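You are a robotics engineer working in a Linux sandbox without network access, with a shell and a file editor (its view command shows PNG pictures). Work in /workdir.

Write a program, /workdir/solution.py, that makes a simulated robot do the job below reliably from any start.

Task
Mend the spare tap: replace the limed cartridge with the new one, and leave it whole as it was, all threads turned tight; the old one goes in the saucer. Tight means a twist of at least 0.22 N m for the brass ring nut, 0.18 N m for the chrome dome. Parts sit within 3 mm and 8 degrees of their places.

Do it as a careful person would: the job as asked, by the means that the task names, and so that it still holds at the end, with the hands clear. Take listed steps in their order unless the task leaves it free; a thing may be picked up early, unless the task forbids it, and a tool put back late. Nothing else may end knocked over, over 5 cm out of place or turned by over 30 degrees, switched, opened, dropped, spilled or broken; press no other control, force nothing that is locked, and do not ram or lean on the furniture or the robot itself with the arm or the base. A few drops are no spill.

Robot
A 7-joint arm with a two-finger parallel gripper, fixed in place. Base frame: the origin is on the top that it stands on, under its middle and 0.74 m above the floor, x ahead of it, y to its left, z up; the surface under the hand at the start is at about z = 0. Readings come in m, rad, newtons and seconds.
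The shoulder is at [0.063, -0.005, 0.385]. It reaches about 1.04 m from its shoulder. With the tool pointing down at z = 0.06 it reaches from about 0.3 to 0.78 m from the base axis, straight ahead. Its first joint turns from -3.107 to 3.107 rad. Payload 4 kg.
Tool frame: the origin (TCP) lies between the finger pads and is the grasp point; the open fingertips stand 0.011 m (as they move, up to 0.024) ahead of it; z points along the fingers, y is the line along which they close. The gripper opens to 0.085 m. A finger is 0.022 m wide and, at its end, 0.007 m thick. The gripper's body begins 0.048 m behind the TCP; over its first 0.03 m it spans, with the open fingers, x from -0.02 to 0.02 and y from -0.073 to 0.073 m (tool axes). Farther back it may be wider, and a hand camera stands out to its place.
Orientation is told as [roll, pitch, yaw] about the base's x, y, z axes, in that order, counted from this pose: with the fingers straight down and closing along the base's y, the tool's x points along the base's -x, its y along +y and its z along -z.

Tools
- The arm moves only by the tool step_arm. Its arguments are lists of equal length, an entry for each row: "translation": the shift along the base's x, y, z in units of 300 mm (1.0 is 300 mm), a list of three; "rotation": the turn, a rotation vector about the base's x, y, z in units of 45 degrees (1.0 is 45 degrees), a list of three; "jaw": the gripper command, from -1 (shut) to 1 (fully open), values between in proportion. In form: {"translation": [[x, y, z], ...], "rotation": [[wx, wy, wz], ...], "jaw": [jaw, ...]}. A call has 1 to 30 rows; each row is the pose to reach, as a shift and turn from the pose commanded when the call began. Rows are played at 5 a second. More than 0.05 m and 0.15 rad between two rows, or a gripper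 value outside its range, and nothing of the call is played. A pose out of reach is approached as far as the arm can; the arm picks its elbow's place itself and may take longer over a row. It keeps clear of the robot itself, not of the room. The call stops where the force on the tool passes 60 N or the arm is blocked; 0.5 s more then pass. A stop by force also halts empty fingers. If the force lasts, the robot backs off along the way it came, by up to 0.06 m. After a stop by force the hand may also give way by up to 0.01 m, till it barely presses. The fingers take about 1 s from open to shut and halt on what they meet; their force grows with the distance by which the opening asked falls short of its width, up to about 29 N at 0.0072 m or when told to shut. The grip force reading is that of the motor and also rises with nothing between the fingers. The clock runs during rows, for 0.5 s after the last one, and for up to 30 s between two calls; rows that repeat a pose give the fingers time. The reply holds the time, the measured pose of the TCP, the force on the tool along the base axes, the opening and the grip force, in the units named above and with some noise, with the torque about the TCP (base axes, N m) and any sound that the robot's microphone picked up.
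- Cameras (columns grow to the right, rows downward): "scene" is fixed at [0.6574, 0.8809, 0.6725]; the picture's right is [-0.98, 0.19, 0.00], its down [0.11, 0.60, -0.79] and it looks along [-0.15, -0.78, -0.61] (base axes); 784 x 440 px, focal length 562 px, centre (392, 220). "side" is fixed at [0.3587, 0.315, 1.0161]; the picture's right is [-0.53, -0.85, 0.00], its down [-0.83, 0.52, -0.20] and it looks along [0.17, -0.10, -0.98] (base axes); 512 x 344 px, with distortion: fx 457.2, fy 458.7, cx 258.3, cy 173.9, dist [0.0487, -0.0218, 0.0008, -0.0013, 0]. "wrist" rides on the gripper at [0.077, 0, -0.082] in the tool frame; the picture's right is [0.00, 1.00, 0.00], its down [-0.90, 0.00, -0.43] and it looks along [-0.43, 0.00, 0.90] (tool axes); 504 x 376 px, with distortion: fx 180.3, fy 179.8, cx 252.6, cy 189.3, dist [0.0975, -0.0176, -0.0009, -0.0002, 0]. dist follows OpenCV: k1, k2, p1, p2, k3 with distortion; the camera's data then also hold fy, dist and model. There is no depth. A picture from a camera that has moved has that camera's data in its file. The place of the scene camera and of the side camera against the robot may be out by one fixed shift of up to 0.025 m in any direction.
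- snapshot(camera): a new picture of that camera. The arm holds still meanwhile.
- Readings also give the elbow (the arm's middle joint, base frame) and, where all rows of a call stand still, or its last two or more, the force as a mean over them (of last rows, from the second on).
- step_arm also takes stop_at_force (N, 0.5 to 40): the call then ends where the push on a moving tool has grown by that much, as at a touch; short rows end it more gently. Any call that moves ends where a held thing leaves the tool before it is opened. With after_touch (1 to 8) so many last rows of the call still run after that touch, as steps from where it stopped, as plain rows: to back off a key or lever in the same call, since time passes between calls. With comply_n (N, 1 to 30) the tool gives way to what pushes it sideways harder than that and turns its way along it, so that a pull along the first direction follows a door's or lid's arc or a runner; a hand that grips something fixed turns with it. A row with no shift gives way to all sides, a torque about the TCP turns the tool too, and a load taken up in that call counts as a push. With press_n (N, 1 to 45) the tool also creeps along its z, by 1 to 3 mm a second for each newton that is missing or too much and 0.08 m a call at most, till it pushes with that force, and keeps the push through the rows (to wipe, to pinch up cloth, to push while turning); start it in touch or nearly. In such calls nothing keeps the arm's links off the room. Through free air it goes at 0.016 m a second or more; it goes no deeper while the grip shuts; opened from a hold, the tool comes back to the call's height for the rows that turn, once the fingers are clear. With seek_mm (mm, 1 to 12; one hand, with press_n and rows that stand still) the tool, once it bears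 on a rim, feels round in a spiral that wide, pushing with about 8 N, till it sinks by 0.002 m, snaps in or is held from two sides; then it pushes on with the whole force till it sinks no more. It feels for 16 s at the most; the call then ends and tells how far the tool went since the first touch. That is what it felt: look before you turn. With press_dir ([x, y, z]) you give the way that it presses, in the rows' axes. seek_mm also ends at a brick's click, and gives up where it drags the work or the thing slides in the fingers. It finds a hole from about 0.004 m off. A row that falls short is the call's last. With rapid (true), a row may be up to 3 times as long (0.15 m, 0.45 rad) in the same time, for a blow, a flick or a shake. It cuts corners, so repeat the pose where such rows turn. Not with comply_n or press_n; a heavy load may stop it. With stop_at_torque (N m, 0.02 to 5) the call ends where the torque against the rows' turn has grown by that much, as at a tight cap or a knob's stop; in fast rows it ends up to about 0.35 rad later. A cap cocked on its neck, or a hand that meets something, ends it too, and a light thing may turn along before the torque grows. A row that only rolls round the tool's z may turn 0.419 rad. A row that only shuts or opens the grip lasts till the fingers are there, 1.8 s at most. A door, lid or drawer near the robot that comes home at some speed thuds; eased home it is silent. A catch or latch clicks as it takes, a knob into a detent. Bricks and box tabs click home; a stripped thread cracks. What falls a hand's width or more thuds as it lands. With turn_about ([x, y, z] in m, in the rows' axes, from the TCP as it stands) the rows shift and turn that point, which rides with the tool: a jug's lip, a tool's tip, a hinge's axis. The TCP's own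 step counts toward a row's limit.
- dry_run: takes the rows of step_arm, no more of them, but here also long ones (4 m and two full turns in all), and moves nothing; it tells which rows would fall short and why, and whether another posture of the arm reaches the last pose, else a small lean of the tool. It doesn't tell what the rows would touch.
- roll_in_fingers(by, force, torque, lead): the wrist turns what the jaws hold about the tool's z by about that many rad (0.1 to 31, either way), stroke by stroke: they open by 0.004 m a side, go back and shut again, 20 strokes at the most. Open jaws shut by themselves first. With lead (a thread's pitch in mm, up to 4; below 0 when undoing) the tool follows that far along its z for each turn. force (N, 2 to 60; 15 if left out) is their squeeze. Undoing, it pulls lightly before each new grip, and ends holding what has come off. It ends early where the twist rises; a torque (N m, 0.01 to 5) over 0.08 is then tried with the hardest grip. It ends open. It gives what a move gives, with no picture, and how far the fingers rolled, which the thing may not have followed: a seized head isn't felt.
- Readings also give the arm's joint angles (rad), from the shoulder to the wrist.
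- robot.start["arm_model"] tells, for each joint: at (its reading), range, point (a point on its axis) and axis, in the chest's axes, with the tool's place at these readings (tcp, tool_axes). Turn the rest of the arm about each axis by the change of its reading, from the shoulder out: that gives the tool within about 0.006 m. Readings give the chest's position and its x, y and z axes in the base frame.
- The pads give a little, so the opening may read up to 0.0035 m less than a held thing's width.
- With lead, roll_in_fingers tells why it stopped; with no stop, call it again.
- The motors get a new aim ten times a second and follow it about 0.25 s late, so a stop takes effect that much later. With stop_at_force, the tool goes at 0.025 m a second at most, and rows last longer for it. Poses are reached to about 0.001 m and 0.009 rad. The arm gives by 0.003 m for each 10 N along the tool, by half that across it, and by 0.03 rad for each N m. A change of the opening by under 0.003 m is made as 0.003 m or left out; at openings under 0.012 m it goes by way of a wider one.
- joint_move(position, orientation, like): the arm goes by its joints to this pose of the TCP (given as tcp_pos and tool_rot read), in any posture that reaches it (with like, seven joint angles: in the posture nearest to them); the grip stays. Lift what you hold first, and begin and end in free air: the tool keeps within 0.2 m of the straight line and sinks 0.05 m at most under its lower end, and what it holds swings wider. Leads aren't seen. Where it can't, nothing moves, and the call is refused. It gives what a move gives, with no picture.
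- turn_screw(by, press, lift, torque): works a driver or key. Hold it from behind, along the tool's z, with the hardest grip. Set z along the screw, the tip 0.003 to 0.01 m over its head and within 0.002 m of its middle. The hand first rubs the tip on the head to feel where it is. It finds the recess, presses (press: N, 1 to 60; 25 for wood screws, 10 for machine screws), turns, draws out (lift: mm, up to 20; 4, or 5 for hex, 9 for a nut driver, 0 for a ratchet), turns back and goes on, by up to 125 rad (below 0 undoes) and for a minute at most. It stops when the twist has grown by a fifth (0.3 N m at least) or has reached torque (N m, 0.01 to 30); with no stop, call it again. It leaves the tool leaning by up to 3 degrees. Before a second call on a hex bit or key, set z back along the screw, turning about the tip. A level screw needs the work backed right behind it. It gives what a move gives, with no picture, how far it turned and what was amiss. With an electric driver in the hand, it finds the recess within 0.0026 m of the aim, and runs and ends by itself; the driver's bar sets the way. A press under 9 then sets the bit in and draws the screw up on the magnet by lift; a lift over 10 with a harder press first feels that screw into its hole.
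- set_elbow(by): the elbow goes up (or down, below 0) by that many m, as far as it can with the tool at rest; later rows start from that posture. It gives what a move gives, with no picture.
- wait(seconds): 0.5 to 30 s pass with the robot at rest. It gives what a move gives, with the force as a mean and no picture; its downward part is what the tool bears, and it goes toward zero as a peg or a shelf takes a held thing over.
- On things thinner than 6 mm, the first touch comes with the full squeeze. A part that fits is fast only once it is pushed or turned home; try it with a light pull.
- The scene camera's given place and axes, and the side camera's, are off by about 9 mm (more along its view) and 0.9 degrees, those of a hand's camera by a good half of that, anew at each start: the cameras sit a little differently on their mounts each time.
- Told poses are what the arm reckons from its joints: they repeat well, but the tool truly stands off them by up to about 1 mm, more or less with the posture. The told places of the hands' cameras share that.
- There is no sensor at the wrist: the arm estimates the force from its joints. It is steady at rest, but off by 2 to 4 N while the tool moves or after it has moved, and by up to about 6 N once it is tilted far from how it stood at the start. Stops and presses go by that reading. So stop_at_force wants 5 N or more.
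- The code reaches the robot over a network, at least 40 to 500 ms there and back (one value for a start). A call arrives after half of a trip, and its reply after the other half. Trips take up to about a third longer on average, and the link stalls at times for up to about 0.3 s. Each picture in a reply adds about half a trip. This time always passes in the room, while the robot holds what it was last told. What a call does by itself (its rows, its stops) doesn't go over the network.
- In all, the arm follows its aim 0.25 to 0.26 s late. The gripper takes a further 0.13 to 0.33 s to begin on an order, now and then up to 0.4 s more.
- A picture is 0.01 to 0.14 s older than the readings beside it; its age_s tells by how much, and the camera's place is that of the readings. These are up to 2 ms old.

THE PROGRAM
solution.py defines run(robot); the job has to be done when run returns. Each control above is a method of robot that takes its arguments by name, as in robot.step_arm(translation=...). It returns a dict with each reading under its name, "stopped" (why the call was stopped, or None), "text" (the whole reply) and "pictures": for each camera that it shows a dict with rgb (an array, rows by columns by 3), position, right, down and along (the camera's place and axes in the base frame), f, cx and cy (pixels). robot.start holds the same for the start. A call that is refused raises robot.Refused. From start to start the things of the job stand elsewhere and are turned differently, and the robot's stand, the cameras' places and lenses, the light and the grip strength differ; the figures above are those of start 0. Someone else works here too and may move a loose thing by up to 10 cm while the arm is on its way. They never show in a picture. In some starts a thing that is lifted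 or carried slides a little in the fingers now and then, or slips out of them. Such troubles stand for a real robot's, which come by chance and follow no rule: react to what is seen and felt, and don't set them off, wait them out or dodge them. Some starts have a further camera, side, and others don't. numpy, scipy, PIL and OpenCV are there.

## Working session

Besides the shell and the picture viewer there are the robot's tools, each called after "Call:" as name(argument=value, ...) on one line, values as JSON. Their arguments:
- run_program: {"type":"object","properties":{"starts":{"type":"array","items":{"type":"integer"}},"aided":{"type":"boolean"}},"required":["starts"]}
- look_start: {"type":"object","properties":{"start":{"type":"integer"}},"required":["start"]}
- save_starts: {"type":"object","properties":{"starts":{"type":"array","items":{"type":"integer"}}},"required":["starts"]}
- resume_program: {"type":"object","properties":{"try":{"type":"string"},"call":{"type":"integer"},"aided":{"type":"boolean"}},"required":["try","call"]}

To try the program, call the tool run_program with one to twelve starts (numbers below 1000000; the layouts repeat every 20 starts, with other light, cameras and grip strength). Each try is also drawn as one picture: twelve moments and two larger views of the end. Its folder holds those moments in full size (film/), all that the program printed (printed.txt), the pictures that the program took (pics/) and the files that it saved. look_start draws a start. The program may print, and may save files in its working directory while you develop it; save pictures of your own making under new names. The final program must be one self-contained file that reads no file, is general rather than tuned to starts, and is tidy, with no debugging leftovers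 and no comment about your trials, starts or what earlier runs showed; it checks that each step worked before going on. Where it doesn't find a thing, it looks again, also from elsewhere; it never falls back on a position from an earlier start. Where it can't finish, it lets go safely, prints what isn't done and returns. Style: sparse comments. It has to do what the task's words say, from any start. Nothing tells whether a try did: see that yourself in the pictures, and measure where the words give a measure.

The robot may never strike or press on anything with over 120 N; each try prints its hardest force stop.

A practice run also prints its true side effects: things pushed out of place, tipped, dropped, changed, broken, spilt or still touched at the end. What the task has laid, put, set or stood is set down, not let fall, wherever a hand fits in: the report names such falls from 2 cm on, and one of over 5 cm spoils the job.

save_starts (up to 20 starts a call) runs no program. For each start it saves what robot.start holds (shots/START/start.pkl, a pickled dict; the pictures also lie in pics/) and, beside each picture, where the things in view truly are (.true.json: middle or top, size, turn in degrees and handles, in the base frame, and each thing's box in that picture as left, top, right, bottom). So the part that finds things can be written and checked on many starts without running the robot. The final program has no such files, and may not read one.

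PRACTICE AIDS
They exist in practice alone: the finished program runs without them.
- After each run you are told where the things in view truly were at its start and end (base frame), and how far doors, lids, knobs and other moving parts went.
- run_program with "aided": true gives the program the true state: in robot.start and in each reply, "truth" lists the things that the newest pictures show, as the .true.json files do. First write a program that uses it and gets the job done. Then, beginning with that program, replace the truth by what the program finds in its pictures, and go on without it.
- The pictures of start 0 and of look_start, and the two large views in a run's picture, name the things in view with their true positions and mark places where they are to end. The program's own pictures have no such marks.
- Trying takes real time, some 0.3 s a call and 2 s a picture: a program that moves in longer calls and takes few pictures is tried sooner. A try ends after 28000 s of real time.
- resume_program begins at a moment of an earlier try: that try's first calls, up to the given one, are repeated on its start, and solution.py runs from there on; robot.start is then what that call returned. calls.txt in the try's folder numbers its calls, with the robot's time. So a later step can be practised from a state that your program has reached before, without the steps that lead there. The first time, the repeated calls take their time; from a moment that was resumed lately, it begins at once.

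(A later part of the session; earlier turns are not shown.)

```bash
cd /workdir; cat dev/src/f_arm.py dev/src/g_bench.py
```

```text
class Trouble(Exception):
    """A step did not work."""


def within_reach(p, heading, lean=0.):
    wrist = p - WRIST_TO_TCP * attitude(heading, lean)[:, 2]
    return .28 < norm(wrist - SHOULDER) < .71 and min(norm(flat(wrist - SHOULDER)), norm(flat(p - SHOULDER))) > .19


def lookout(p, z=LOOKOUT):
    """The place nearest to p from which the hand can look down with any heading."""
    return flat(SHOULDER, z) + np.clip(norm(flat(p - SHOULDER)), .33, .56) * way(azimuth(p))


def tip_depth(lean):
    """How far the fingertips reach under the TCP."""
    return TCP_TO_TIPS * np.cos(lean) + .011 * abs(np.sin(lean))


class Arm:
    """Moves the tool by place, heading and lean, and keeps the last readings."""

    def __init__(self, robot):
        self.robot = robot
        self.opening, self.lean = WIDE_OPEN, 0.
        self.mount, self.camera_shifts, self.heard = np.zeros(6), [], ''
        self.read(robot.start)

    def read(self, reply):
        self.reply = reply
        axes = Rotation.from_euler('xyz', reply['tool_rot']).as_matrix() @ READING_AXES
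        self.tool = self.aim = Pose(reply['tcp_pos'], axes)
        self.gap = reply['finger_gap']
        self.heard += str(reply.get('heard', ''))

    @property
    def height(self):
        return self.tool.p[2]

    @property
    def heading(self):
        return bearing(self.aim.axes[:, 1]) + PI / 2

    @property
    def wrist(self):
        """The heading counted from the arm's own direction, with the turns that the last joint has made."""
        joint = self.reply['joint angles'][6]
        return joint + wrap(self.heading - azimuth(self.aim.p) - joint)

    def straighten(self):
        """Take the elbow-up posture, in which the wrist turns equally far both ways."""
        p, heading = self.aim.p, azimuth(self.aim.p)
        orientation = Rotation.from_matrix(attitude(heading) @ READING_AXES).as_euler('xyz')
        with suppress(self.robot.Refused):
            self.read(self.robot.joint_move(position=p.tolist(), orientation=orientation.tolist(),
                                            like=[float(heading), .4, 0., 1.4, 0., 1.3, 0.]))
            self.lean = 0.

    def withdraw(self):
        """Go up and back to the usual posture, from wherever the hand was stopped."""
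        self.lean = np.arcsin(self.aim.axes[:, 2] @ way(self.heading))
        with suppress(Trouble):
            self.rise(TRAVEL, slowly=.003)
        with suppress(Trouble):
            self.go(lookout(self.aim.p, max(self.height, .33)), lean=0.)
        self.straighten()

    def play(self, rows, **stops):
        """Gives False where the call was cut short."""
        turns = [Rotation.from_matrix(row.axes @ self.aim.axes.T).as_rotvec() for row in rows]
        self.read(self.robot.step_arm(
            translation=[((row.p - self.aim.p) / .3).tolist() for row in rows],
            rotation=[(turn / (PI / 4)).tolist() for turn in turns],
            jaw=[float(2 * self.opening / WIDE_OPEN - 1)] * len(rows), **stops))
        for sign in ('left the tool', 'out of reach', 'passed its limit', 'blocked'):
            if sign in self.reply['text']:
                raise Trouble(f'the move was stopped ({sign})')
        if self.reply['stopped']:
            return False
        self.aim = rows[-1]
        return True

    def go(self, p=None, heading=None, lean=None, turn=0., step=.04, swing=.13, rest=1, **stops):
        start, facing, leaning = self.aim.p, self.heading, self.lean
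        p = start if p is None else p
        self.lean = leaning if lean is None else lean
        if heading is not None:
            turn = wrap(heading - facing)
            wrist = self.wrist + turn - wrap(azimuth(p) - azimuth(start))
            turn -= 2 * PI * np.sign(wrist) * (abs(wrist) > WRIST_RANGE)
        count = int(max(norm(p - start) / step, np.hypot(turn, self.lean - leaning) / swing)) + 1
        rows = [Pose(start + share * (p - start),
                     attitude(facing + share * turn, leaning + share * (self.lean - leaning)))
                for share in np.r_[np.arange(1, count + 1) / count, np.ones(rest)]]
        calls = int(max(len(rows) / 28, abs(turn) / 2.5)) + 1
        return all(self.play(list(some), **stops) for some in np.array_split(rows, calls))

    def roll(self, turn):
        self.go()
        self.go(turn=turn, swing=.36)

    def centre_over(self, p, tip=np.zeros(3)):
        """Take out the last millimetre, till the point tip of the tool stands over p."""
        for _ in range(2):
            error = flat(p - self.tool(tip))
            if norm(error) < .0006:
                break
            self.go(self.aim.p + error)

    def rise(self, z, slowly=0.):
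        if slowly:
            self.go(self.aim.p + up(slowly), step=.0015, rest=0)
        if z > self.aim.p[2] + .001:
            self.go(flat(self.aim.p, z))

    def travel(self, p, heading, lean=0.):
        """Go over everything that stands on the table, then down to p."""
        near = norm(flat(p - self.aim.p)) < .09 and abs(wrap(heading - self.heading)) + abs(lean - self.lean) < .3
        z = max(self.aim.p[2] if near else TRAVEL, p[2])
        self.rise(z)
        self.go(flat(p, z), heading, lean)
        if p[2] < z - .0001:
            self.go(p)

    def lower(self, z, force=6.):
        """Go down to z or to a touch, and tell the height; a touch counts once it is felt twice."""
        goal = flat(self.aim.p, z)
        for _ in range(4):
            before = self.height
            if self.go(goal, stop_at_force=force) or before - self.height < .001:
                break
        return self.height

    def set_fingers(self, opening):
        self.opening = min(opening, WIDE_OPEN)
        self.play([self.aim] * 3)

    def roll_in_fingers(self, **how):
        self.read(self.robot.roll_in_fingers(**how))
        self.opening = min(self.gap, WIDE_OPEN)
        return self.reply['fingers rolled']

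    def look(self, rows=HAND_ROW):
        picture = self.robot.snapshot(camera='wrist')['pictures']['wrist']
        self.camera_shifts.append(View(picture).tool().p - self.tool.p)
        return View(picture, np.median(self.camera_shifts, 0), self.mount, rows)


HAND_BALLS = np.array([[.077, 0, -.082, .035], [0, .055, -.06, .025], [0, -.055, -.06, .025], [0, .04, -.005, .016],
                       [0, -.04, -.005, .016], [0, 0, -.12, .045], [0, 0, -.2, .055], [0, 0, -.3, .065]])
TAP_POSTS = np.array([[0, .03, .19], [.05, .015, .135], [.085, .015, .135], [.12, .015, .135], [.155, .015, .135]])
HANDLE = np.array([[.04, 0., .023], [.065, 0., .025], [.088, 0., .028]])
TALLEST = .28


class Bench:
    """What stands where: the tap, the saucer, the parts, and the bare wood round them."""
    CELL = .005
    HALF = .55

    def __init__(self, views, tap, saucer, parts):
        self.tap, self.saucer, self.parts = tap, saucer, parts
        self.middle, self.taken = tap.p, []
        plans = [view.plan(self.middle, self.HALF, self.CELL) for view in views]
        points = plans[0][1]
        warm = np.nan_to_num([mean_over(warmth(log), np.ones((3, 3))) for log, _ in plans], nan=-1.).max(0)
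        wood = warm > .6 * np.median(warm[abs(norm(points - tap.p) - .2) < .06].clip(.2))
        wood |= self.beside_board(points) < .03
        for centre, radius, _ in self.posts():
            wood |= norm(points - centre) < radius + .025
        wood = cv2.morphologyEx(wood.astype(np.uint8), cv2.MORPH_CLOSE, np.ones((3, 3), np.uint8))
        self.bare = cv2.distanceTransform(wood, cv2.DIST_L2, 5) * self.CELL

    def part_posts(self, without=None):
        """The parts that stand or lie about, as upright cylinders: (middle, radius, height)."""
        posts = []
        for part in self.parts:
            if part.pose and part is not without:
                top = part.pose(part.shape.points)[:, 2].max()
                posts += [(flat(part.pose(up(z))), part.radius, top) for z in (.01, part.height - .01)]
                posts += [(flat(part.pose(point)), .01, top) for point in HANDLE if part.has_handle]
        return posts

    def posts(self, without=None):
        return ([(self.tap([x, 0, 0]), radius, height) for x, radius, height in TAP_POSTS]
                + [(self.saucer.p, .062, .022)] + [(p, .04, .07) for p in self.taken] + self.part_posts(without))

    def beside_board(self, points):
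        return norm((abs(self.tap.local(points)[..., :2] - [BOARD_AHEAD, 0.]) - [BOARD_END, BOARD_SIDE]).clip(0))

    def bare_at(self, points):
        cells = np.round((points - self.middle + self.HALF)[..., :2] / self.CELL).astype(int)
        cells = cells.clip(0, len(self.bare) - 1)
        return self.bare[cells[..., 0], cells[..., 1]]

    def room(self, points, without=None):
        """How far each point is from the nearest thing; whatever isn't wood counts as a tall wall."""
        things = [(self.bare_at(points), TALLEST), (self.beside_board(points), BOARD_TOP)]
        things += [((norm((points - centre)[..., :2]) - radius).clip(0), height)
                   for centre, radius, height in self.posts(without)]
        return np.min([np.hypot(beside, (points[..., 2] - height).clip(0)) for beside, height in things], 0)

    def leeways(self, p, heading, lean=0., without=None):
        """The room round each ball of the hand as it comes down to a pose; far below zero out of reach."""
        reach = within_reach(p, heading, lean) and within_reach(flat(p, max(p[2], TRAVEL)), heading, lean)
        return self.room(Pose(p, attitude(heading, lean))(HAND_BALLS[:, :3]), without) - HAND_BALLS[:, 3] - (not reach)

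    def ease(self, p, heading, lean=0., without=None):
        """Higher for a tool pose that leaves the hand more room and turns the wrist less."""
        wrist = abs(wrap(heading - azimuth(p)))
        room = self.leeways(p, heading, lean, without).clip(None, .03)
        return room.mean() + room.min() - .002 * wrist - .05 * (wrist > 2.8)

    def parking(self, part, height, lean, twist):
        """A free place near the tap, with the heading from which the hand serves it best."""
        points = self.tap.p + lattice(steps(.4, .01), steps(.4, .01), [0.])
        score = self.room(points, part).clip(None, .095) - .05 * norm(points - self.tap.p)
        score[abs(norm((points - SHOULDER)[:, :2]) - .49 - .1 * (lean > 1)) > .15] = np.nan
        options = []
        for merit, p in peaks(score, points, .025, 30):
            for heading in azimuth(p) + steps(2.4 if lean < 1 else .8, .4):
                handle = self.room(Pose(p, heading - twist)(HANDLE * [1, 0, 0]), part).min() * part.has_handle
                options.append((merit + self.ease(p + up(height), heading, lean, part) + min(handle, .07), p, heading))
        _, p, heading = best(options)
        if self.room(p, part) < .04:
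            raise Trouble(f'there is no room for the {part.name}')
        return p, heading
```

```bash
cd /workdir; cat dev/src/i_hand.py dev/src/j_job.py
```

```text
TURNING_LEAN = -.45


class Hand:
    """Takes, carries and sets down the parts; hold is the pose of the held one in the tool's frame."""

    def __init__(self, arm, eyes):
        self.arm, self.eyes = arm, eyes
        self.part = self.hold = self.width = self.lean = self.square = None
        self.chance = np.random.default_rng(0)

    @property
    def pose(self):
        return Pose(self.arm.tool(self.hold.p), self.arm.tool.axes @ self.hold.axes)

    @property
    def twist(self):
        """By how much the hand's heading differs from the way that the part points."""
        return -bearing(attitude(0., self.lean) @ self.hold.axes[:, 0])

    def close_on(self, part, p, heading, lean, opening, above):
        arm = self.arm
        arm.opening = min(opening, WIDE_OPEN)
        arm.travel(flat(p, min(p[2] + above, TRAVEL)), heading, lean)
        arm.centre_over(p)
        if arm.lower(p[2]) > p[2] + .003:
            raise Trouble(f'the fingers met something over the {part.name}')
        arm.centre_over(p)
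        tool = arm.tool
        arm.set_fingers(0.)
        if arm.gap < .004:
            raise Trouble(f'the fingers did not find the {part.name}')
        self.hold = Pose(tool.local(part.pose.p), tool.axes.T @ part.pose.axes)
        self.hold.p[1] -= self.hold(up(part.waist))[1] * (abs(self.hold.axes[1, 2]) < .5)
        self.part, self.width, self.lean, self.square = part, arm.gap, lean, False

    def grasp(self, part, heading, lean=0.):
        """Take an upright part at its grip."""
        p = part.pose.p + up(part.grip + tip_depth(lean) - TCP_TO_TIPS)
        p -= max(TCP_TO_TIPS * np.sin(lean) - .011 * np.cos(lean), 0) * way(heading)
        self.close_on(part, p, heading, lean, part.width + .025, .038)
        if abs(self.width - part.width) > .0025:
            self.part = None
            raise Trouble(f'the fingers did not close on the {part.name}')
        self.square = not lean

    def holding(self):
        return self.part and abs(self.arm.gap - self.width) < (.0025 if self.square else .4 * self.width)

    def check(self):
        if not self.holding():
            raise Trouble(f'the {self.part.name} has left the fingers')

    def lift(self):
        arm, part = self.arm, self.part
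        start = arm.aim.p
        arm.go(start + up(.009), step=.0015, rest=2)
        if part.in_tap and arm.height < start[2] + .005:
            arm.go(start)
            raise Trouble(f'the {part.name} still holds to the tap')
        part.in_tap, part.pose = False, None
        arm.rise(TRAVEL)
        self.check()

    def see_foot(self):
        """A part may slide in the fingers: see how far it stands out now, and give the height of its lowest point."""
        arm, part = self.arm, self.part
        self.check()
        if self.square:
            self.hold.p[2] = part.grip + .007
            _, pose = fit([arm.look()], part.shape, self.pose, [shift(up(1.))], [(.011, .001)])
            self.hold.p[2] = arm.tool.local(pose.p)[2]
        return part.shape.lowest(self.pose)

    def underside(self, heading, lean):
        """From the TCP to the point under the part's waist, level with its lowest point."""
        axes = attitude(heading, lean)
        pose = Pose(axes @ self.hold.p, axes @ self.hold.axes)
        return flat(pose(up(self.part.waist)), self.part.shape.lowest(pose))

    def bring(self, p, heading, lean, above):
        """Hold the part that high over p; gives the height of the tool with the part at p."""
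        arm = self.arm
        if norm(flat(p - self.pose.p)) > .01 or lean != arm.lean:
            arm.travel(flat(p - self.underside(heading, lean), TRAVEL), heading, lean)
        self.see_foot()
        goal = p - self.underside(heading, lean)
        arm.go(goal + up(above), heading, lean)
        arm.centre_over(p, self.hold(up(self.part.waist)))
        self.check()
        return goal[2]

    def release(self):
        part, arm, pose = self.part, self.arm, self.pose
        if not part.in_tap:
            part.pose = part.shape.resting(flat(pose(part.shape.middle)), yawed(pose.yaw) if pose.tilt < .5 else pose.axes)
        self.part = None
        arm.set_fingers(self.width + .025)
        arm.rise(arm.height + .04, slowly=.003)

    def set_down(self, p, heading, lean):
        """Gives False, with the part still held, where it meets something on the way down."""
        z = self.bring(p, heading, lean, .07)
        self.arm.lower(z - .012)
        if self.see_foot() > p[2] + (.012 if self.square else .025):
            return False
        self.release()
        return True

    def park(self, turn=0.):
        """Set the part down in the open, with the hand leaning further by turn."""
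        bench, part, lean = self.eyes.bench, self.part, self.lean + turn
        for _ in range(4):
            p, heading = bench.parking(part, -self.underside(0., lean)[2], lean, self.twist)
            if self.set_down(p, heading, lean):
                return
            bench.taken.append(p)
            self.lift()
        raise Trouble(f'there is no free place for the {part.name}')

    def stray_grips(self, part):
        """Ways to take a part as it lies: (TCP, heading, lean, width, the turn that would help to right it)."""
        pose = part.pose
        axis, floor = pose.axes[:, 2], part.shape.lowest(pose)
        across = (pose(up(part.waist)), 2 * part.radius)
        if abs(axis[2]) < .5:
            ways = [(bearing(axis) + side, pose(up(part.height / 2)), part.height, False) for side in (PI / 2, -PI / 2)]
            ways += [(bearing(axis) + side, *across, not side) for side in (0, PI) if not part.has_handle]
        elif part.has_handle:
            ways = [(pose.yaw + side + twist, *across, axis[2] < 0 and not side) for side in (0, PI) for twist in steps(.4, .2)]
        else:
            ways = [(heading, *across, axis[2] < 0) for heading in steps(PI, .3)]
        for (heading, middle, width, rights), lean in itertools.product(ways, (TURNING_LEAN, 0., .3, .55, .8)):
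            back = max(floor + tip_depth(lean) + .002 - middle[2], 0.) / np.cos(lean)
            p = middle - back * attitude(heading, lean)[:, 2]
            yield p, heading, lean, width, 0.
            if rights and lean == TURNING_LEAN:
                yield p + .01 * way(heading), heading, lean, width, PI / 2

    def rearrange(self, part):
        """Bring a part that lies badly one step nearer to standing upright in the open."""
        bench = self.eyes.bench

        def merit(grip):
            p, heading, lean, _, turn = grip
            helps = turn and bench.leeways(p, heading, lean, part).min() > 0
            return bench.ease(p, heading, lean, part) - .01 * abs(lean) + .1 * helps + .005 * self.chance.random()

        p, heading, lean, width, turn = max(self.stray_grips(part), key=merit)
        self.close_on(part, p, heading, lean, width + .022, TRAVEL)
        self.lift()
        self.park(turn)

    def pick_off_tap(self, part):
        """A part that is nowhere on the table may have fallen back on to the tap."""
        tap = self.eyes.find_tap()
        part.pose = Pose(tap.p + up(part.seat + .003), tap.yaw)
        p = part.pose.p + up(part.grip if part.pitch or part.has_handle else .06)
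        try:
            self.close_on(part, p, tap.yaw, 0., 2 * part.radius + .03, TRAVEL)
        finally:
            part.pose = None
        part.in_tap = True
        self.lift()
        self.park()

    def fetch(self, part):
        """Have a loose part stand upright where the hand can take it, and know just where."""
        for _ in range(8):
            if part.pose and part.pose.tilt < .1 and part.pose.p[2] < .003 and self.eyes.inspect(part):
                return
            self.eyes.search(part)
            if not part.pose:
                self.pick_off_tap(part)
            elif part.pose.tilt < .1 and part.pose.p[2] < .003 and self.eyes.inspect(part):
                return
            else:
                self.rearrange(part)
        raise Trouble(f'the {part.name} does not come to stand')

    def let_go(self):
        """Put down what is still held, and get the hand clear."""
        if self.holding() and not self.part.in_tap:
            self.arm.withdraw()
            self.park()
        self.part = None
        with suppress(Trouble):
            self.arm.set_fingers(self.arm.gap + .02)
        self.arm.withdraw()


class Job:
    def __init__(self, robot):
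        self.arm = Arm(robot)
        self.lever, self.dome, self.nut, self.old, self.new = self.parts = make_parts()
        self.eyes = Eyes(self.arm, self.parts)
        self.hand = Hand(self.arm, self.eyes)

    @property
    def bench(self):
        return self.eyes.bench

    def survey(self):
        if not self.bench:
            self.eyes.survey()
        self.hand.fetch(self.new)
        self.eyes.find_saucer()

    def holds_fast(self):
        """Try the held part with a light pull."""
        arm = self.arm
        start = arm.tool.p
        arm.go(flat(arm.aim.p, start[2] + .004), step=.0015, rest=2)
        fast = arm.height - start[2] < .002
        if fast:
            arm.go(flat(arm.aim.p, start[2]))
        return fast

    def grip_afresh(self, z, wrist=None):
        """Let go of a part on the tap and take it again, at that height and with that turn of the wrist."""
        arm = self.arm
        arm.set_fingers(self.hand.width + .018)
        arm.go(flat(arm.aim.p, z))
        if wrist is not None:
            arm.roll(wrist - arm.wrist)
        arm.centre_over(self.bench.tap.p)
        arm.set_fingers(0.)
        self.hand.check()

    def unscrew(self, part):
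        arm = self.arm
        for stroke in range(8):
            if not self.holds_fast():
                return
            part.threaded = max(part.threaded, stroke * 5.2)
            self.grip_afresh(arm.height, -2.6)
            arm.go(flat(arm.aim.p, arm.height + .0015))
            arm.roll(5.2)
            self.hand.check()
            arm.go(flat(arm.aim.p, arm.height))
        raise Trouble(f'the {part.name} does not come off')

    def take(self, part, lean=0.):
        """Get a part into the hand, from the tap or from wherever it stands."""
        if part.in_tap:
            tap = self.eyes.find_tap()
            part.pose = Pose(tap.p + up(part.seat), tap.yaw)
        else:
            self.hand.fetch(part)
        tap, pose = self.bench.tap, part.pose
        if part.has_handle:
            twists = steps(.4, .2)
        else:
            twists = steps(PI, .2) if part.pitch else np.arange(4) * PI / 2
        twist = max(twists, key=lambda twist: (
            self.bench.ease(pose.p + up(part.grip), pose.yaw + twist, lean, part)
            - .02 * abs(twist) * part.has_handle
            - .004 * abs(wrap(pose.yaw + twist - self.arm.heading))
            - .05 * (abs(wrap(tap.yaw + twist - azimuth(tap.p))) > 2.8 and not part.pitch)))
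        self.hand.grasp(part, pose.yaw + twist, lean)
        if part.in_tap and part.pitch:
            self.unscrew(part)
        self.hand.lift()

    def take_off(self, part):
        if part.in_tap:
            self.take(part)
            self.hand.park()
        self.hand.fetch(part)

    def discard(self, part):
        hand = self.hand
        if not part.in_tap and self.eyes.saucer_is_filled():
            return
        self.take(part, reaching_lean(self.bench.saucer.p))
        self.eyes.find_saucer(hand.lean)
        saucer = self.bench.saucer.p
        if not hand.set_down(saucer + up(.005), azimuth(saucer), hand.lean):
            raise Trouble('the cartridge met something over the saucer')
        if not self.eyes.saucer_is_filled():
            raise Trouble('the cartridge is not in the saucer')

    def insert(self, part):
        arm, hand, tap = self.arm, self.hand, self.bench.tap
        heading = tap.yaw + hand.twist
        if part.pitch:
            heading = max(steps(PI, .2), key=lambda one: self.bench.ease(tap.p + up(part.seat + part.grip), one))
        tries = [(np.zeros(3), 0.)] + [(.0018 * way(heading + k * PI / 2), 0.) for k in range(4)]
        tries += [(np.zeros(3), turn) for turn in (.07, -.07) if not part.pitch]
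        for offset, turn in tries:
            z = hand.bring(tap.p + offset + up(part.seat), heading + turn, 0., .04)
            arm.lower(z - .005)
            if hand.see_foot() < part.seat + .007:
                part.in_tap = True
                return
            arm.rise(z + .04, slowly=.004)
        raise Trouble(f'the {part.name} does not go on')

    def tighten(self, part):
        arm, rolled = self.arm, 0.
        self.grip_afresh(part.seat + part.grip + .003)
        arm.lower(arm.height - .005)
        for _ in range(6):
            rolled += arm.roll_in_fingers(by=25, force=30, lead=part.pitch * 1000, torque=.3)
            if arm.reply['stopped'] and rolled > part.threaded - 1:
                break
        else:
            raise Trouble(f'the {part.name} does not run down its thread')
        self.grip_afresh(part.seat + part.grip + .001, 1.)
        arm.go(turn=-.35, swing=.02, stop_at_torque=.5)
        if not self.holds_fast():
            raise Trouble(f'the {part.name} has not taken the thread')

    def press_home(self, part):
        arm = self.arm
        self.grip_afresh(part.seat + part.grip + .002)
        for _ in range(3):
            if 'snap' not in arm.heard:
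                arm.go(flat(arm.aim.p, part.seat + part.grip - .014), stop_at_force=35)
            if 'snap' in arm.heard:
                arm.go(flat(arm.aim.p, part.seat + part.grip))
                return
            arm.go(flat(arm.aim.p, part.seat + part.grip + .006), step=.002)
        raise Trouble(f'the {part.name} does not snap on')

    def put_on(self, part):
        if not part.in_tap:
            self.eyes.find_tap()
        self.take(part)
        self.arm.heard = ''
        self.insert(part)
        if part.pitch:
            self.tighten(part)
        if part is self.lever:
            self.press_home(part)
        self.hand.release()
        if part is self.lever and not self.eyes.lever_sits_right():
            raise Trouble('the lever does not sit as it did')

    def attempt(self, name, step, *arguments):
        for _ in range(5):
            try:
                step(*arguments)
                return True
            except (Trouble, self.arm.robot.Refused) as trouble:
                print(f'{name}: {trouble}')
            for _ in range(3):
                with suppress(Trouble, self.arm.robot.Refused):
                    self.hand.let_go()
                    break
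        return False

    def run(self):
        plan = [('find the things', self.survey)]
        plan += [(f'take off the {part.name}', self.take_off, part) for part in (self.lever, self.dome, self.nut)]
        plan += [('put the old cartridge in the saucer', self.discard, self.old)]
        plan += [(f'fit the {part.name}', self.put_on, part) for part in (self.new, self.nut, self.dome, self.lever)]
        while plan and self.attempt(*plan[0]):
            plan.pop(0)
        if plan:
            print('Not done:', '; '.join(name for name, *_ in plan))
        else:
            self.arm.rise(.33)
            print('Done.')


def run(robot):
    Job(robot).run()
```

```bash
cd /workdir; cat dev/src/h_eyes.py; cat dev/debug.py dev/hooks.py dev/build.sh
```

```text
def reaching_lean(p):
    """The least lean of the hand with which it reaches out to p on the table."""
    leans = [lean for lean in (0., .3, .55, .8) if all(within_reach(flat(p, z), azimuth(p), lean) for z in (.07, TRAVEL))]
    return (leans + [1.])[0]


class Eyes:
    """Finds the things with the hand camera and keeps the bench up to date."""

    def __init__(self, arm, parts):
        self.arm, self.parts = arm, parts
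        self.bench = self.board = self.board_look = self.tap_on_board = self.overview = None

    def look_round(self, p, z=LOOKOUT):
        p = lookout(p, z)
        self.arm.rise(z)
        self.arm.go(p, lean=0.)
        for turn in (0., 2.1, -2.1):
            if turn <= 0:
                self.arm.straighten()
            self.arm.go(p, azimuth(p) + turn)
            yield self.arm.look()

    def sweep(self):
        """Pictures from ever more places round the tap."""
        for offset in way(np.arange(6) * PI / 3) * .22:
            if self.bench.bare_at(lookout(self.bench.tap.p + offset)) > .03:
                yield from self.look_round(self.bench.tap.p + offset, .33)

    def look_down_on(self, p, heading, z):
        self.arm.travel(flat(p, z) - .07 * way(heading), heading)
        return self.arm.look()

    def look_out_at(self, p, lean):
        heading = azimuth(p)
        self.arm.travel(flat(p, TRAVEL + .015) - min(.034 + .27 * lean, .22) * way(heading), heading, lean)
        return self.arm.look()

    def look_from(self, p, direction):
        """A slanting picture of p from that side, as close as there is room for; None if there is none."""
        headings = sorted(direction + np.radians([50, 70, 90, -50, -70, -90]), key=lambda one: abs(wrap(one - azimuth(p))))
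        for distance, heading in itertools.product((.18, .23, .29, .36, .45), headings):
            eye = p + distance * (.5 * way(direction) + up(.866))
            place = eye - attitude(heading) @ CAMERA_IN_TOOL
            if self.bench.leeways(place, heading).min() > .01 and self.bench.room(np.linspace(p, eye, 12)[3:]).min() > 0:
                with suppress(Trouble):
                    self.arm.travel(place, heading)
                    return self.arm.look()
                self.arm.withdraw()
                break
        return None

    def likely_places(self):
        """Where to look for the tap: between saucer and cartridge as the fixed cameras show them, then elsewhere."""
        views = [View(picture, rows=len(picture['rgb']))
                 for name, picture in self.arm.robot.start['pictures'].items() if name != 'wrist']
        saucer = best(find_saucer(view, SHOULDER, 1.) for view in views)
        cartridge = best(find_blue(view, SHOULDER, 1.) for view in views)
        places = [p for (score, p), least in ((saucer, .3), (cartridge, .62)) if score > least]
        return [np.mean(places, 0)] * (len(places) == 2) + places + [self.arm.aim.p]

    @staticmethod
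    def boards_in(views, middle, half):
        found = sorted((one for view in views for one in find_board(view, middle, half, 3)), key=lambda one: -one[0])
        boards = []
        for _, p in found:
            if within_reach(flat(p, TRAVEL), azimuth(p)) and all(norm(p - other) > .06 for other in boards):
                boards.append(p)
        return boards[:3]

    def survey(self):
        for place in self.likely_places():
            views = list(self.look_round(place))
            for p in self.boards_in(views, self.arm.aim.p, .45):
                if tap := self.calibrate_on(p):
                    self.chart(views, tap)
                    return
                self.arm.rise(LOOKOUT)
        raise Trouble('the tap was not found')

    def calibrate_on(self, p):
        """Watch the lever's mark from all round: that gives the camera's true mount and the pose of the tap."""
        mark, outward = flat(p, MARK_HEIGHT), azimuth(p)
        views, marks, yaws = [], [], []
        for turn, back, z in ((0, .04, .31), (0, .07, .235), (0, 0, .22), (2.1, 0, .22), (2.1, .07, .235),
                              (-2.1, .04, .29), (-2.1, .07, .235), (-2.1, 0, .22)):
            self.arm.travel(flat(mark, z) - back * way(outward + turn), outward + turn)
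            view = self.arm.look(rows=HAND_ROW + 40)
            score, middle, yaw = find_mark(view, mark, .03 if marks else .06)
            if score > .08:
                views.append(view)
                marks.append(middle)
                yaws.append(yaw)
                mark = np.mean(marks, 0)
            elif not marks:
                return None
        mount, axis, errors = calibrate(views, marks)
        if (errors < .7).sum() < 6:
            return None
        self.arm.mount = mount
        return Pose(axis, bearing(way(np.array(yaws)).sum(0)))

    def chart(self, views, tap):
        self.board, self.board_look = self.fit_board(Pose(tap([BOARD_AHEAD, 0., 0.]), tap.yaw))
        self.tap_on_board = self.board.local(tap.p)
        if norm(self.tap_on_board + [BOARD_AHEAD, 0., 0.]) > .006:
            raise Trouble('the board is not where the tap stands')
        self.overview = list(self.look_round(tap.p))
        for view in views:
            view.remount(self.arm.mount)
        views = views + self.overview
        saucer = best(find_saucer(view, tap.p, .55) for view in views)[1]
        cartridge = best(find_blue(view, tap.p, .45) for view in views)[1]
        self.parts[-1].pose = Pose(flat(cartridge))
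        self.bench = Bench(views, Pose(tap.p, self.board.yaw), Pose(flat(saucer)), self.parts)

    def fit_board(self, guess, half=.01):
        """The board is always seen from the same side, so that a small move of it shows truly."""
        view = self.look_down_on(guess.p, azimuth(guess.p), TRAVEL + .005)
        _, board = fit([view], BOARD, guess, LEVEL + TURNING, [(half, .002), (half, .002), (8 * half, .02)])
        return board, board_sides(view, board)

    def board_guesses(self):
        yield self.board, .01
        for p in self.boards_in(list(self.look_round(self.board.p)), self.board.p, .3):
            yield Pose(p, self.board.yaw), .034

    def find_tap(self):
        for guess, half in self.board_guesses():
            board, sides = self.fit_board(guess, half)
            if norm(board.p - guess.p) > .004:
                board, sides = self.fit_board(board)
            if (sides > .5 * self.board_look - .04).all():
                self.board = board
                self.bench.tap = Pose(board(self.tap_on_board), board.yaw)
                return self.bench.tap
        raise Trouble('the tap was not found again')

    def saucer_guesses(self):
        yield self.bench.saucer.p
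        for view in itertools.chain(self.look_round(self.bench.saucer.p), self.sweep()):
            score, p = find_saucer(view, self.bench.tap.p, .6)
            if score > .3:
                yield flat(p)

    def find_saucer(self, lean=None):
        for guess in self.saucer_guesses():
            for _ in range(2):
                view = self.look_out_at(guess, reaching_lean(guess) if lean is None else lean)
                score, p = find_saucer(view, guess, .25)
                if score < .3:
                    break
                if norm(flat(p) - guess) < .025:
                    self.bench.saucer = fit([view], SAUCER, Pose(flat(p)), LEVEL, [(.012, .002)] * 2)[1]
                    return view
                guess = flat(p)
        raise Trouble('the saucer was not found')

    def saucer_is_filled(self):
        log, points = self.find_saucer().plan(self.bench.saucer.p + up(.02), .055, .002)
        red = redness(log)[norm((points - self.bench.saucer.p)[..., :2]) < .052]
        return np.mean(red < .4 * np.nanpercentile(red, 75)) > .08

    def inspect(self, part):
        """Whether a part stands upright near its last place with room to take it; if so, just where."""
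        guess = part.pose
        for _ in range(3):
            z = part.height + .04

            def poses(heading):
                return [(flat(guess.p, part.grip), heading, 0., part), (flat(guess.p, z) - .07 * way(heading), heading)]

            headings = guess.yaw + steps(.4, .2) if part.has_handle else azimuth(guess.p) + steps(2.6, .2)
            heading = max(headings, key=lambda one: sum(self.bench.ease(*pose) for pose in poses(one)))
            if min(self.bench.leeways(*pose).min() for pose in poses(heading)) < -.008:
                return False
            view = self.look_down_on(guess.p, heading, z)
            ranges = [(.018, .0015)] * 2 + [(.15 * part.has_handle, .03)]
            score, pose = fit([view], part.shape, guess, LEVEL + TURNING, ranges)
            if 'cartridge' in part.name:
                ranges = [(.001, .0005)] * 2 + [(.12, .03)]
                score, pose = fit([view], part.shape, find_key(view, pose), LEVEL + TURNING, ranges)
            if score < .45:
                return False
            if norm(pose.p - guess.p) < .008:
                part.pose = pose
                return True
            guess = pose
        return False

    def odd_spots(self, part):
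        """Places that may hold a stray part: first what has changed since the start, then whatever isn't wood."""
        middle, step = self.bench.middle, .004

        def spots(odd, points, least):
            for centre, radius, _ in self.bench.part_posts(part) + self.bench.posts()[:4]:
                odd = np.where(norm(points - centre) < radius + .02, .5 * odd, odd)
            return [p for score, p in peaks(np.where(in_reach(points), odd, np.nan), points, .045, 5) if score > least]

        plans = [(view.plan(middle, .6, step), old.plan(middle, .6, step)[0])
                 for view, old in zip(self.look_round(middle), self.overview)]
        odd = np.sort([np.nan_to_num(oddness(log - old, step), nan=-1.) for (log, _), old in plans], 0)
        yield from spots(np.where(odd[1] < 0, .8 * odd[2], odd[1]), plans[0][0][1], .2)
        if part.lost:
            for view in self.sweep():
                log, points = view.plan(middle, .6, step)
                yield from spots(np.where(self.bench.room(points, part) > .02, oddness(log, step), 0.), points, .4)

    def examine(self, p):
        """Look at a place from three sides; gives the loose part that is there, with its pose noted, or None."""
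        views = (self.look_from(p + up(.015), azimuth(p) + turn) for turn in np.radians([180, 60, -60, 120, -120, 0, 150]))
        views = list(itertools.islice(filter(None, views), 3))
        if not views:
            return None
        floors = [p] + [p + up(BOARD_TOP)] * int(self.bench.beside_board(p) < .03)
        floors += [p + up(.005)] * int(norm(p - self.bench.saucer.p) < .05)
        found = [(*fit_resting(views, part, floor), part) for part in self.parts if not part.in_tap for floor in floors]
        score, pose, part = best([(0., None, None)] + [
            (score, pose, part) for score, pose, part in found if is_blue(views[0], pose) == (part is self.parts[-1])])
        if score < .55:
            return None
        part.pose = pose
        return part

    def search(self, part):
        """Find a part however it lies; its pose is None where that fails."""
        last = [flat(part.pose(part.shape.middle))] if part.pose else []
        seen = []
        for p in itertools.chain(last, self.odd_spots(part)):
            if len(seen) < 12 and all(norm(p - other) > .025 for other in seen):
                seen.append(p)
                if self.examine(p) is part:
                    part.lost = False
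                    return
        part.pose, part.lost = None, True

    def lever_sits_right(self):
        tap = self.find_tap()
        mark = tap.p + up(MARK_HEIGHT)
        score, middle, yaw = find_mark(self.look_down_on(mark, azimuth(mark), TRAVEL), mark)
        return score > .08 and norm(middle - mark) < .003 and abs(wrap(yaw - tap.yaw)) < .14



# ---------------- debug wrapper (not part of the final program) ----------------
import pickle, traceback, time, builtins
np.set_printoptions(precision=4, suppress=True, linewidth=250)
LOG = open('log.txt', 'w'); META = []; TRUTH = {}; DEPTH = [0]; JOB = [None]; NPIC = [0]; STACK = []
TN = {'lever': 'chrome lever', 'dome': 'chrome dome', 'nut': 'brass ring nut', 'old cartridge': 'limed cartridge', 'new cartridge': 'new cartridge'}
def log(*a): builtins.print(' ' * len(STACK), *a, file=LOG, flush=True)
def print(*a): builtins.print(*a); log('PRINT', *a)
def fmt(x):
    if isinstance(x, Pose): return 'P(%.4f %.4f %.4f y%.1f t%.0f)' % (*x.p, np.degrees(x.yaw), np.degrees(x.tilt))
    if isinstance(x, Part): return x.name
    if isinstance(x, (float, np.floating)): return '%.4f' % x
    if isinstance(x, (tuple, list)): return '(' + ' '.join(fmt(y) for y in x[:6]) + ')'
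    if isinstance(x, np.ndarray): return str(x) if x.size < 12 else 'arr'
    if isinstance(x, (View, Shape, Job, Eyes, Arm, Bench, Hand)): return ''
    return str(x)[:40]
class Proxy:
    def __init__(s, robot): s.r = robot; s.start = robot.start; s.Refused = robot.Refused; s.last = {}; s.note(robot.start); s.t = 0; s.n = 0
    def note(s, o):
        for t in o.get('truth') or []:
            TRUTH[t['name']] = t
            v = (t.get('centre', t.get('top')), t.get('yaw'), t.get('tilt')); l = s.last.get(t['name'])
            held = JOB[0] and JOB[0].hand.part and TN[JOB[0].hand.part.name] == t['name']
            if not l or norm(np.subtract(v[0], l[0])) > .0019 or abs(wrap(np.radians((v[1] or 0) - (l[1] or 0)))) > .03 or abs((v[2] or 0) - (l[2] or 0)) > 1:
                log('TRUTH', 'held' if held else '', t['name'], v); s.last[t['name']] = v
    def __getattr__(s, name):
        def call(**kw):
            o = getattr(s.r, name)(**kw); s.n += 1
            s.note(o)
            if name == 'snapshot':
                j = JOB[0]; a = j.arm; NPIC[0] += 1; pic = o['pictures'][kw['camera']]
                META.append(dict(n=NPIC[0], stack=list(STACK), pic={k: v for k, v in pic.items() if k != 'rgb'}, png=cv2.imencode('.png', pic['rgb'])[1], p=a.tool.p, R=a.tool.axes, gap=a.gap, mount=a.mount, shift=np.median(a.camera_shifts, 0) if a.camera_shifts else np.zeros(3),
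                                 held=j.hand.part and j.hand.part.name, hold=j.hand.hold and (j.hand.hold.p.copy(), j.hand.hold.axes), truth=dict(TRUTH), seen=[t['name'] for t in o.get('truth') or []]))
                log('pic', NPIC[0])
            else:
                skip = ('time', 'tcp_pos', 'tool_rot', 'contact_force', 'torque:', 'finger_gap', 'gripper_force', 'joint', 'elbow', 'chest', 'mean force')
                ex = ' // '.join(l for l in o['text'].split('\n') if not l.startswith(skip)); s.t = o['time']
                log('.', s.n, name, {k: v for k, v in kw.items() if k not in ('translation', 'rotation', 'jaw', 'position', 'orientation', 'like')} or '', 't', o['time'], o['tcp_pos'], 'F', o['contact_force'], 'Tz', o['torque'][2], 'gap', o['finger_gap'], 'q7', o['joint angles'][6], 'el %.2f' % (np.subtract(o['elbow'], SHOULDER) @ way(azimuth(np.array(o['tcp_pos'])) + PI / 2)), ex[:200])
            return o
        return call
def trace(owner, name):
    f = owner[name] if isinstance(owner, dict) else getattr(owner, name)
    def g(*a, **k):
        label = name + ' ' + ' '.join(x.name for x in a if isinstance(x, Part))
        if not isinstance(owner, dict): log('>', name, fmt(a))
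        STACK.append(label.strip()); t0 = time.process_time()
        try: r = f(*a, **k)
        finally: STACK.pop()
        if r is not None: log('<', name, fmt(r), 'cpu %.1f' % (time.process_time() - t0))
        return r
    if isinstance(owner, dict): owner[name] = g
    else: setattr(owner, name, g)
for n in ('find_mark', 'calibrate', 'find_key', 'fit_resting'):
    if n in globals(): trace(globals(), n)
for n, f in list(vars(Eyes).items()):
    if callable(f) and not isinstance(f, staticmethod) and n not in ('__init__', 'look_round', 'sweep', 'look_down_on', 'look_out_at', 'look_from', 'board_guesses', 'saucer_guesses', 'odd_spots'): trace(Eyes, n)
for n, f in list(vars(Job).items()):
    if callable(f) and not isinstance(f, staticmethod) and n not in ('__init__', 'run', 'attempt'): trace(Job, n)
for n, f in list(vars(Hand).items()):
    if callable(f) and n not in ('__init__', 'holding', 'check', 'underside', 'stray_grips'): trace(Hand, n)
_fit = fit
def fit(*a):
    r = _fit(*a)
    if not STACK[-1].startswith('fit_resting'): log('fit', fmt(r))
    return r
trace(Bench, 'parking')
HOOKS = []
def after(owner, name, hook):
    f = getattr(owner, name)
    def g(self, *a, **k):
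        r = f(self, *a, **k); hook(self, *a); return r
    setattr(owner, name, g)
def before(owner, name, hook):
    f = getattr(owner, name)
    def g(self, *a, **k):
        hook(self, *a); return f(self, *a, **k)
    setattr(owner, name, g)
def extra_look(tag):
    def hook(self, *a):
        STACK.append(tag); JOB[0].arm.look(); STACK.pop()
    return hook
def run(robot):
    proxy = Proxy(robot); job = JOB[0] = Job(proxy)
    try: job.run()
    except Exception: log(traceback.format_exc()); builtins.print(traceback.format_exc()[-200:])
    finally:
        builtins.print('t', proxy.t, 'calls', proxy.n, 'pics', NPIC[0])
        b = job.eyes.bench
        pickle.dump(dict(meta=META, tap=b and (b.tap.p, b.tap.yaw), saucer=b and b.saucer.p, bare=b and b.bare, middle=b and b.middle), open('meta.pkl', 'wb'))
before(Hand, 'let_go', extra_look('recover'))
#!/bin/sh
cd /workdir
if [ "$1" = clean ]; then cat dev/src/*.py > solution.py; else cat dev/src/*.py dev/debug.py dev/hooks.py > solution.py; fi
python3 -m py_compile solution.py && wc -l solution.py
```

```bash
cd /workdir; cat dev/src/d_find.py dev/src/e_fit.py; cat dev/lib.py; ls runs | tail -20
```

```text
BOARD_END, BOARD_SIDE, BOARD_TOP, BOARD_AHEAD = .095, .065, .0475, .02
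MARK_HEIGHT = .182


def redness(log):
    return log[..., 0] - 2 * log[..., 1] + log[..., 2]


def blueness(log):
    return log[..., 2] - log[..., 0]


def warmth(log):
    return log[..., 0] - log[..., 2]


def mean_over(field, kernel, least=.6):
    """Mean of a field under a sliding mask; NaN where too little of it was seen."""
    seen = np.isfinite(field)
    kernel = kernel.astype(np.float32) / kernel.sum()
    total, share = (cv2.filter2D(image.astype(np.float32), -1, kernel, borderType=cv2.BORDER_CONSTANT)
                    for image in (np.where(seen, field, 0), seen))
    return np.where(share > least, total / np.maximum(share, 1e-3), np.nan)


def mask_grid(half, step):
    return np.meshgrid(steps(half, step), steps(half, step), indexing='ij')


def peaks(score, points, spacing, count):
    score = np.nan_to_num(score, nan=-9.)
    found = []
    for _ in range(count):
        index = np.unravel_index(score.argmax(), score.shape)
        found.append((float(score[index]), points[index]))
        score = np.where(norm(points - points[index]) < spacing, -9., score)
    return found


def spot_score(field, inner, outer, step):
    """How far a disc stands out from the ring round it, counted on its two weakest sides."""
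    x, y = mask_grid(1.5 * outer, step)
    radius, sector = np.hypot(x, y), np.floor(np.arctan2(y, x) * 3 / PI) % 6
    ring = [mean_over(field, (radius > outer) & (radius < 1.5 * outer) & (sector == k)) for k in range(6)]
    ring = np.sort(np.nan_to_num(ring, nan=9.), 0)
    return mean_over(field, radius <= inner) - ring[4]


def in_reach(points):
    return abs(norm((points - SHOULDER)[..., :2]) - .58) < .42


def find_saucer(view, middle, half):
    log, points = view.plan(flat(middle, .014), half, .005)
    score = spot_score(redness(log), .05, .068, .005)
    return peaks(np.where(in_reach(points), score, np.nan), points, .1, 1)[0]


def find_blue(view, middle, half):
    log, points = view.plan(flat(middle, .025), half, .004)
    blue = blueness(log)
    score = spot_score(blue, .012, .04, .004)
    score = np.minimum(score, 2 * mean_over(blue, np.hypot(*mask_grid(.012, .004)) <= .012))
    return peaks(np.where(in_reach(points), score, np.nan), points, .05, 1)[0]


def oddness(log, step):
    """How far the colours in each spot of a plan stand out from those round about."""
    seen = np.isfinite(log).all(-1)
    log = np.nan_to_num(log - np.median(log[seen], 0))
    log -= cv2.medianBlur(np.clip(128 + 64 * log, 0, 255).astype(np.uint8), 31) / 64 - 2
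    odd = np.minimum(abs(log).mean(-1) + abs(warmth(log)), .8)
    return mean_over(np.where(seen, odd, np.nan), np.hypot(*mask_grid(.02, step)) <= .02)


def find_board(view, middle, half, count):
    """Dark oblongs of the board's size on wood, as (score, middle)."""
    step = .005
    log, points = view.plan(flat(middle, BOARD_TOP), half, step)
    light, warm = log[..., 0] * .5 + log[..., 1] * .5, warmth(log)
    x, y = mask_grid(.14, step)
    scores = []
    for yaw in np.arange(24) * PI / 24:
        u, v = x * np.cos(yaw) + y * np.sin(yaw), y * np.cos(yaw) - x * np.sin(yaw)
        sides = []
        for beyond, span in ((u - BOARD_END, abs(v) < BOARD_SIDE), (-u - BOARD_END, abs(v) < BOARD_SIDE),
                             (v - BOARD_SIDE, abs(u) < BOARD_END), (-v - BOARD_SIDE, abs(u) < BOARD_END)):
            outside, inside = span & (abs(beyond - .011) < .009), span & (abs(beyond + .011) < .009)
            sides.append(np.minimum(mean_over(light, outside) - mean_over(light, inside), .5)
                         + np.minimum(mean_over(warm, outside) - mean_over(warm, inside), .4))
        scores.append(np.min(sides, 0) / 2 + np.mean(sides, 0) / 2)
    scores = np.where(in_reach(points), np.nan_to_num(scores, nan=-9.).max(0), np.nan)
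    return [(score, flat(centre)) for score, centre in peaks(scores, points, .08, count)]


def board_sides(view, board):
    """For each side of the board, how much lighter and warmer it is just outside than just inside."""
    sides = []
    for k, (out, half) in enumerate([(BOARD_END, BOARD_SIDE), (BOARD_SIDE, BOARD_END)] * 2):
        normal, along = way(board.yaw + k * PI / 2), way(board.yaw + (k + 1) * PI / 2)
        points = board.p + up(BOARD_TOP) + out * normal + np.outer(np.linspace(-half, half, 30), along)
        outside, inside = view.sample(view.log, view.pixel([points + .004 * normal, points - .004 * normal]), np.nan)
        step = np.nan_to_num(outside - inside)
        sides.append(np.mean(step[:, :2].mean(1).clip(-.3, .3) + warmth(step).clip(-.2, .2)))
    return np.array(sides)


def shift(direction):
    return np.r_[direction, 0., 0., 0.]


def spin(axis):
    return np.r_[0., 0., 0., axis]


LEVEL = [shift([1, 0, 0]), shift([0, 1, 0])]
TURNING = [spin([0, 0, 1])]


def match(views, shape, pose, twists, pivot):
    """Edge scores of a shape at a pose moved by each of the twists about the pivot."""
    turns = Rotation.from_rotvec(twists[:, 3:]).as_matrix().transpose(0, 2, 1)
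    total = 0.
    for view in views:
        points, tangents = shape.outline(pose.local(view.camera.p))
        points, tangents = pose(points), tangents @ pose.axes.T
        moved = (points - pivot) @ turns + (pivot + twists[:, None, :3])
        total = total + view.contrast(moved, tangents @ turns).mean(1)
    return total / len(views)


def fit(views, shape, pose, freedoms, ranges, pivot=np.zeros(3)):
    """Search a grid of (half, step) along each freedom, then close in. Gives the score and the pose."""
    freedoms = np.array(freedoms, float)
    offsets = lattice(*[steps(*one) for one in ranges])
    near = lattice(*[[0., -1., 1.]] * len(ranges)) * [step for _, step in ranges]
    for scale in (0, .7, .5, .5, .25, .12, .06):
        twists = (near * scale if scale else offsets) @ freedoms
        centre = pose(pivot)
        scores = np.concatenate([match(views, shape, pose, twists[k:k + 4000], centre)
                                 for k in range(0, len(twists), 4000)])
        best = twists[scores.argmax()]
        pose = Pose(centre + turned(best[3:]) @ (pose.p - centre) + best[:3], turned(best[3:]) @ pose.axes)
    return float(scores.max()), pose


def fit_resting(views, part, p):
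    """The best of all the ways in which a part can rest near p, as (score, pose)."""
    shape, found = part.shape, []
    for rest in part.rests:
        turns = part.has_handle or abs(rest[2, 2]) < .5
        twists = lattice(steps(.036, .003), steps(.036, .003), [0.], [0.], [0.], steps(.087 * turns, .087))
        rough = []
        for yaw in np.arange(24 if turns else 1) * PI / 12:
            pose = shape.resting(p, yawed(yaw) @ rest)
            scores = match(views, shape, pose, twists, pose(shape.middle))
            twist = twists[scores.argmax()]
            rough.append((scores.max(), shape.resting(p + twist[:3], yawed(yaw + twist[5]) @ rest)))
        for _, pose in sorted(rough, key=lambda one: -one[0])[:3]:
            found.append(fit(views, shape, pose, LEVEL + TURNING, [(.003, .0015)] * 2 + [(.09, .03)], shape.middle))
    return best(found)


def is_blue(view, pose):
    log = view.sample(view.log, view.pixel(pose([[up(.025), up(.035), up(.042)]])))
    return np.nan_to_num(blueness(log)).mean() > .3


def find_mark(view, middle, half=.02):
    """The lever's red and blue mark near middle, as (score, its middle, the yaw of the lever)."""
    step = .0004
    log, points = view.plan(middle, half + .012, step)
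    warm = warmth(log)
    warm = np.nan_to_num(warm, nan=0.)
    smooth = cv2.GaussianBlur(warm, (0, 0), .0012 / step)

    def seen_at(offset):
        return cv2.warpAffine(smooth, np.array([[1, 0, -offset[1] / step], [0, 1, -offset[0] / step]]),
                              smooth.shape, borderMode=cv2.BORDER_REPLICATE)

    ring = np.array([seen_at(.011 * way(angle)) for angle in np.arange(8) * PI / 4])
    high, low = ring.max(0), ring.min(0)
    score = np.max([np.minimum(seen_at(.003 * way(angle)) - high, low - seen_at(-.003 * way(angle)))
                    for angle in np.arange(24) * PI / 12], 0)
    score, centre = peaks(np.where(norm(points - middle) < half, score, np.nan), points, 1., 1)[0]
    distance = norm(points - centre)
    warm = warm - np.median(warm[abs(distance - .0105) < .0015])
    spots = []
    for sign in (1, -1):
        weight = sign * warm * (distance < .009)
        weight = np.clip(weight - .4 * weight.max(), 0, None) + 1e-12
        spots.append((weight[..., None] * points).sum((0, 1)) / weight.sum())
    return score, (spots[0] + spots[1]) / 2, bearing(spots[0] - spots[1]) + PI / 2


def find_key(view, pose):
    """The pose of a standing cartridge turned so that its key lies where the white rib shows."""
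    angles = np.arange(120) * PI / 60

    def whiteness(*offsets):
        points = pose.p + up(.03) + .0195 * way(angles[:, None] + offsets)
        log = view.sample(view.log, view.pixel(points))
        return np.nan_to_num(2 * log[..., 2] - log[..., 0]).mean(1)

    score = whiteness(-.06, 0., .06) - np.maximum(whiteness(-.36, -.3), whiteness(.3, .36))
    return Pose(pose.p, angles[score.argmax()] + PI)


def calibrate(views, marks):
    """How the hand camera sits on its mount, from one mark seen in several views.

    Gives the mount, the place under the mark and each view's error in pixels.
    """
    pixels = [view.pixel(mark) for view, mark in zip(views, marks)]
    guess = np.median(marks, 0)

    def errors(x):
        for view in views:
            view.remount(x[:6])
        seen = [view.pixel([x[6], x[7], guess[2]]) - pixel for view, pixel in zip(views, pixels)]
        return np.r_[np.ravel(seen) / .3, x[:3] / .012, x[3:6] / .015]

    x = least_squares(errors, np.r_[np.zeros(6), guess[:2]], x_scale=.001, loss='soft_l1').x
    return x[:6], flat(x[6:]), .3 * norm(errors(x)[:-6].reshape(-1, 2))


import sys,glob,pickle,os,json
for f in sorted(glob.glob('/workdir/dev/src/*.py')): exec(open(f).read())
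np.set_printoptions(precision=2, suppress=True, linewidth=200)
def show(v, curves, centre, half=60, sc=6, gain=1.0, col=(0,255,0), txt=''):
    u = v.pixel(centre).round().astype(int); x0, y0 = np.clip(u - half,-190,560)
    im = cv2.copyMakeBorder(v.rgb, 300, 300, 300, 300, 0)[y0 + 300:y0 + 300 + 2 * half, x0 + 300:x0 + 300 + 2 * half]
    im = cv2.resize(np.clip(im * float(gain), 0, 255).astype(np.uint8), None, fx=sc, fy=sc, interpolation=cv2.INTER_CUBIC)[:, :, ::-1].copy()
    for cv in curves:
        for p in (v.pixel(cv) - [x0, y0] + .5) * sc - .5:
            cv2.circle(im, tuple(map(int, np.round(p))), 1, col, -1)
    if txt: cv2.putText(im,txt,(3,14),0,.45,(0,255,255),1)
    return im
def tile(ims, cols, out='/tmp/a.png'):
    h = max(i.shape[0] for i in ims); w = max(i.shape[1] for i in ims)
    M = np.zeros((h * ((len(ims) + cols - 1) // cols), w * cols, 3), np.uint8)
    for k, i in enumerate(ims): M[k // cols * h:k // cols * h + i.shape[0], k % cols * w:k % cols * w + i.shape[1]] = i
    cv2.imwrite(out, M)
def over(v,shape,pose): return pose(shape.outline(pose.local(v.camera.p))[0])
def oldrun(d,mount=np.zeros(6)):
    F=sorted(glob.glob(d+'/*.pkl')); D=[pickle.load(open(f,'rb')) for f in F]
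    sh=np.mean([View(x['pic']).tool().p-x['p'] for x in D],0); out={}
    for f,x in zip(F,D):
        v=View(x['pic'],sh,mount); v.d=x; out[f.split('/')[-1][3:-4]]=v
    return out

TN = {'lever': 'chrome lever', 'dome': 'chrome dome', 'nut': 'brass ring nut', 'old cartridge': 'limed cartridge', 'new cartridge': 'new cartridge'}
PARTS={p.name:p for p in make_parts()}
def runs(*ids): return sorted(sum([glob.glob('/workdir/runs/%s_*'%a) for a in ids],[]),key=lambda d:(d.split('/')[-1][:3],int(d.split('start')[1])))
def meta(d):
    M=pickle.load(open(d+'/meta.pkl','rb'))['meta']
    for m in M: m['run']=d.split('/')[-1].replace('start',''); m['tag']='/'.join(m['stack']); m['final_mount']=M[-1]['mount']
    return M
def view(m,rows=HAND_ROW):
    return View(dict(m['pic'],rgb=cv2.imdecode(m['png'],1)),m['shift'],m['final_mount'],rows)
def true_pose(m,name):
    """upright only"""
    t=m['truth'][TN[name]]; y=np.radians(t['yaw']); c=np.array(t['centre']); h=PARTS[name].height
    c=c+{'lever':.0365,'new cartridge':-.0012,'old cartridge':-.0012}.get(name,0)*way(y)
    return Pose(c-up(h/2),y+PI), t.get('tilt') or 0
def true_tap(m):
    t=m['truth']['spare tap body']; y=np.radians(t['yaw']); return Pose(flat(np.array(t['centre'])+.0468*way(y)),y+PI)
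025_start36
025_start37
026_start40
026_start41
026_start42
026_start43
026_start45
026_start46
026_start47
026_start50
026_start52
026_start55
026_start58
026_start59
027_start21
027_start22
027_start3
027_start45
027_start59
027_start6
```

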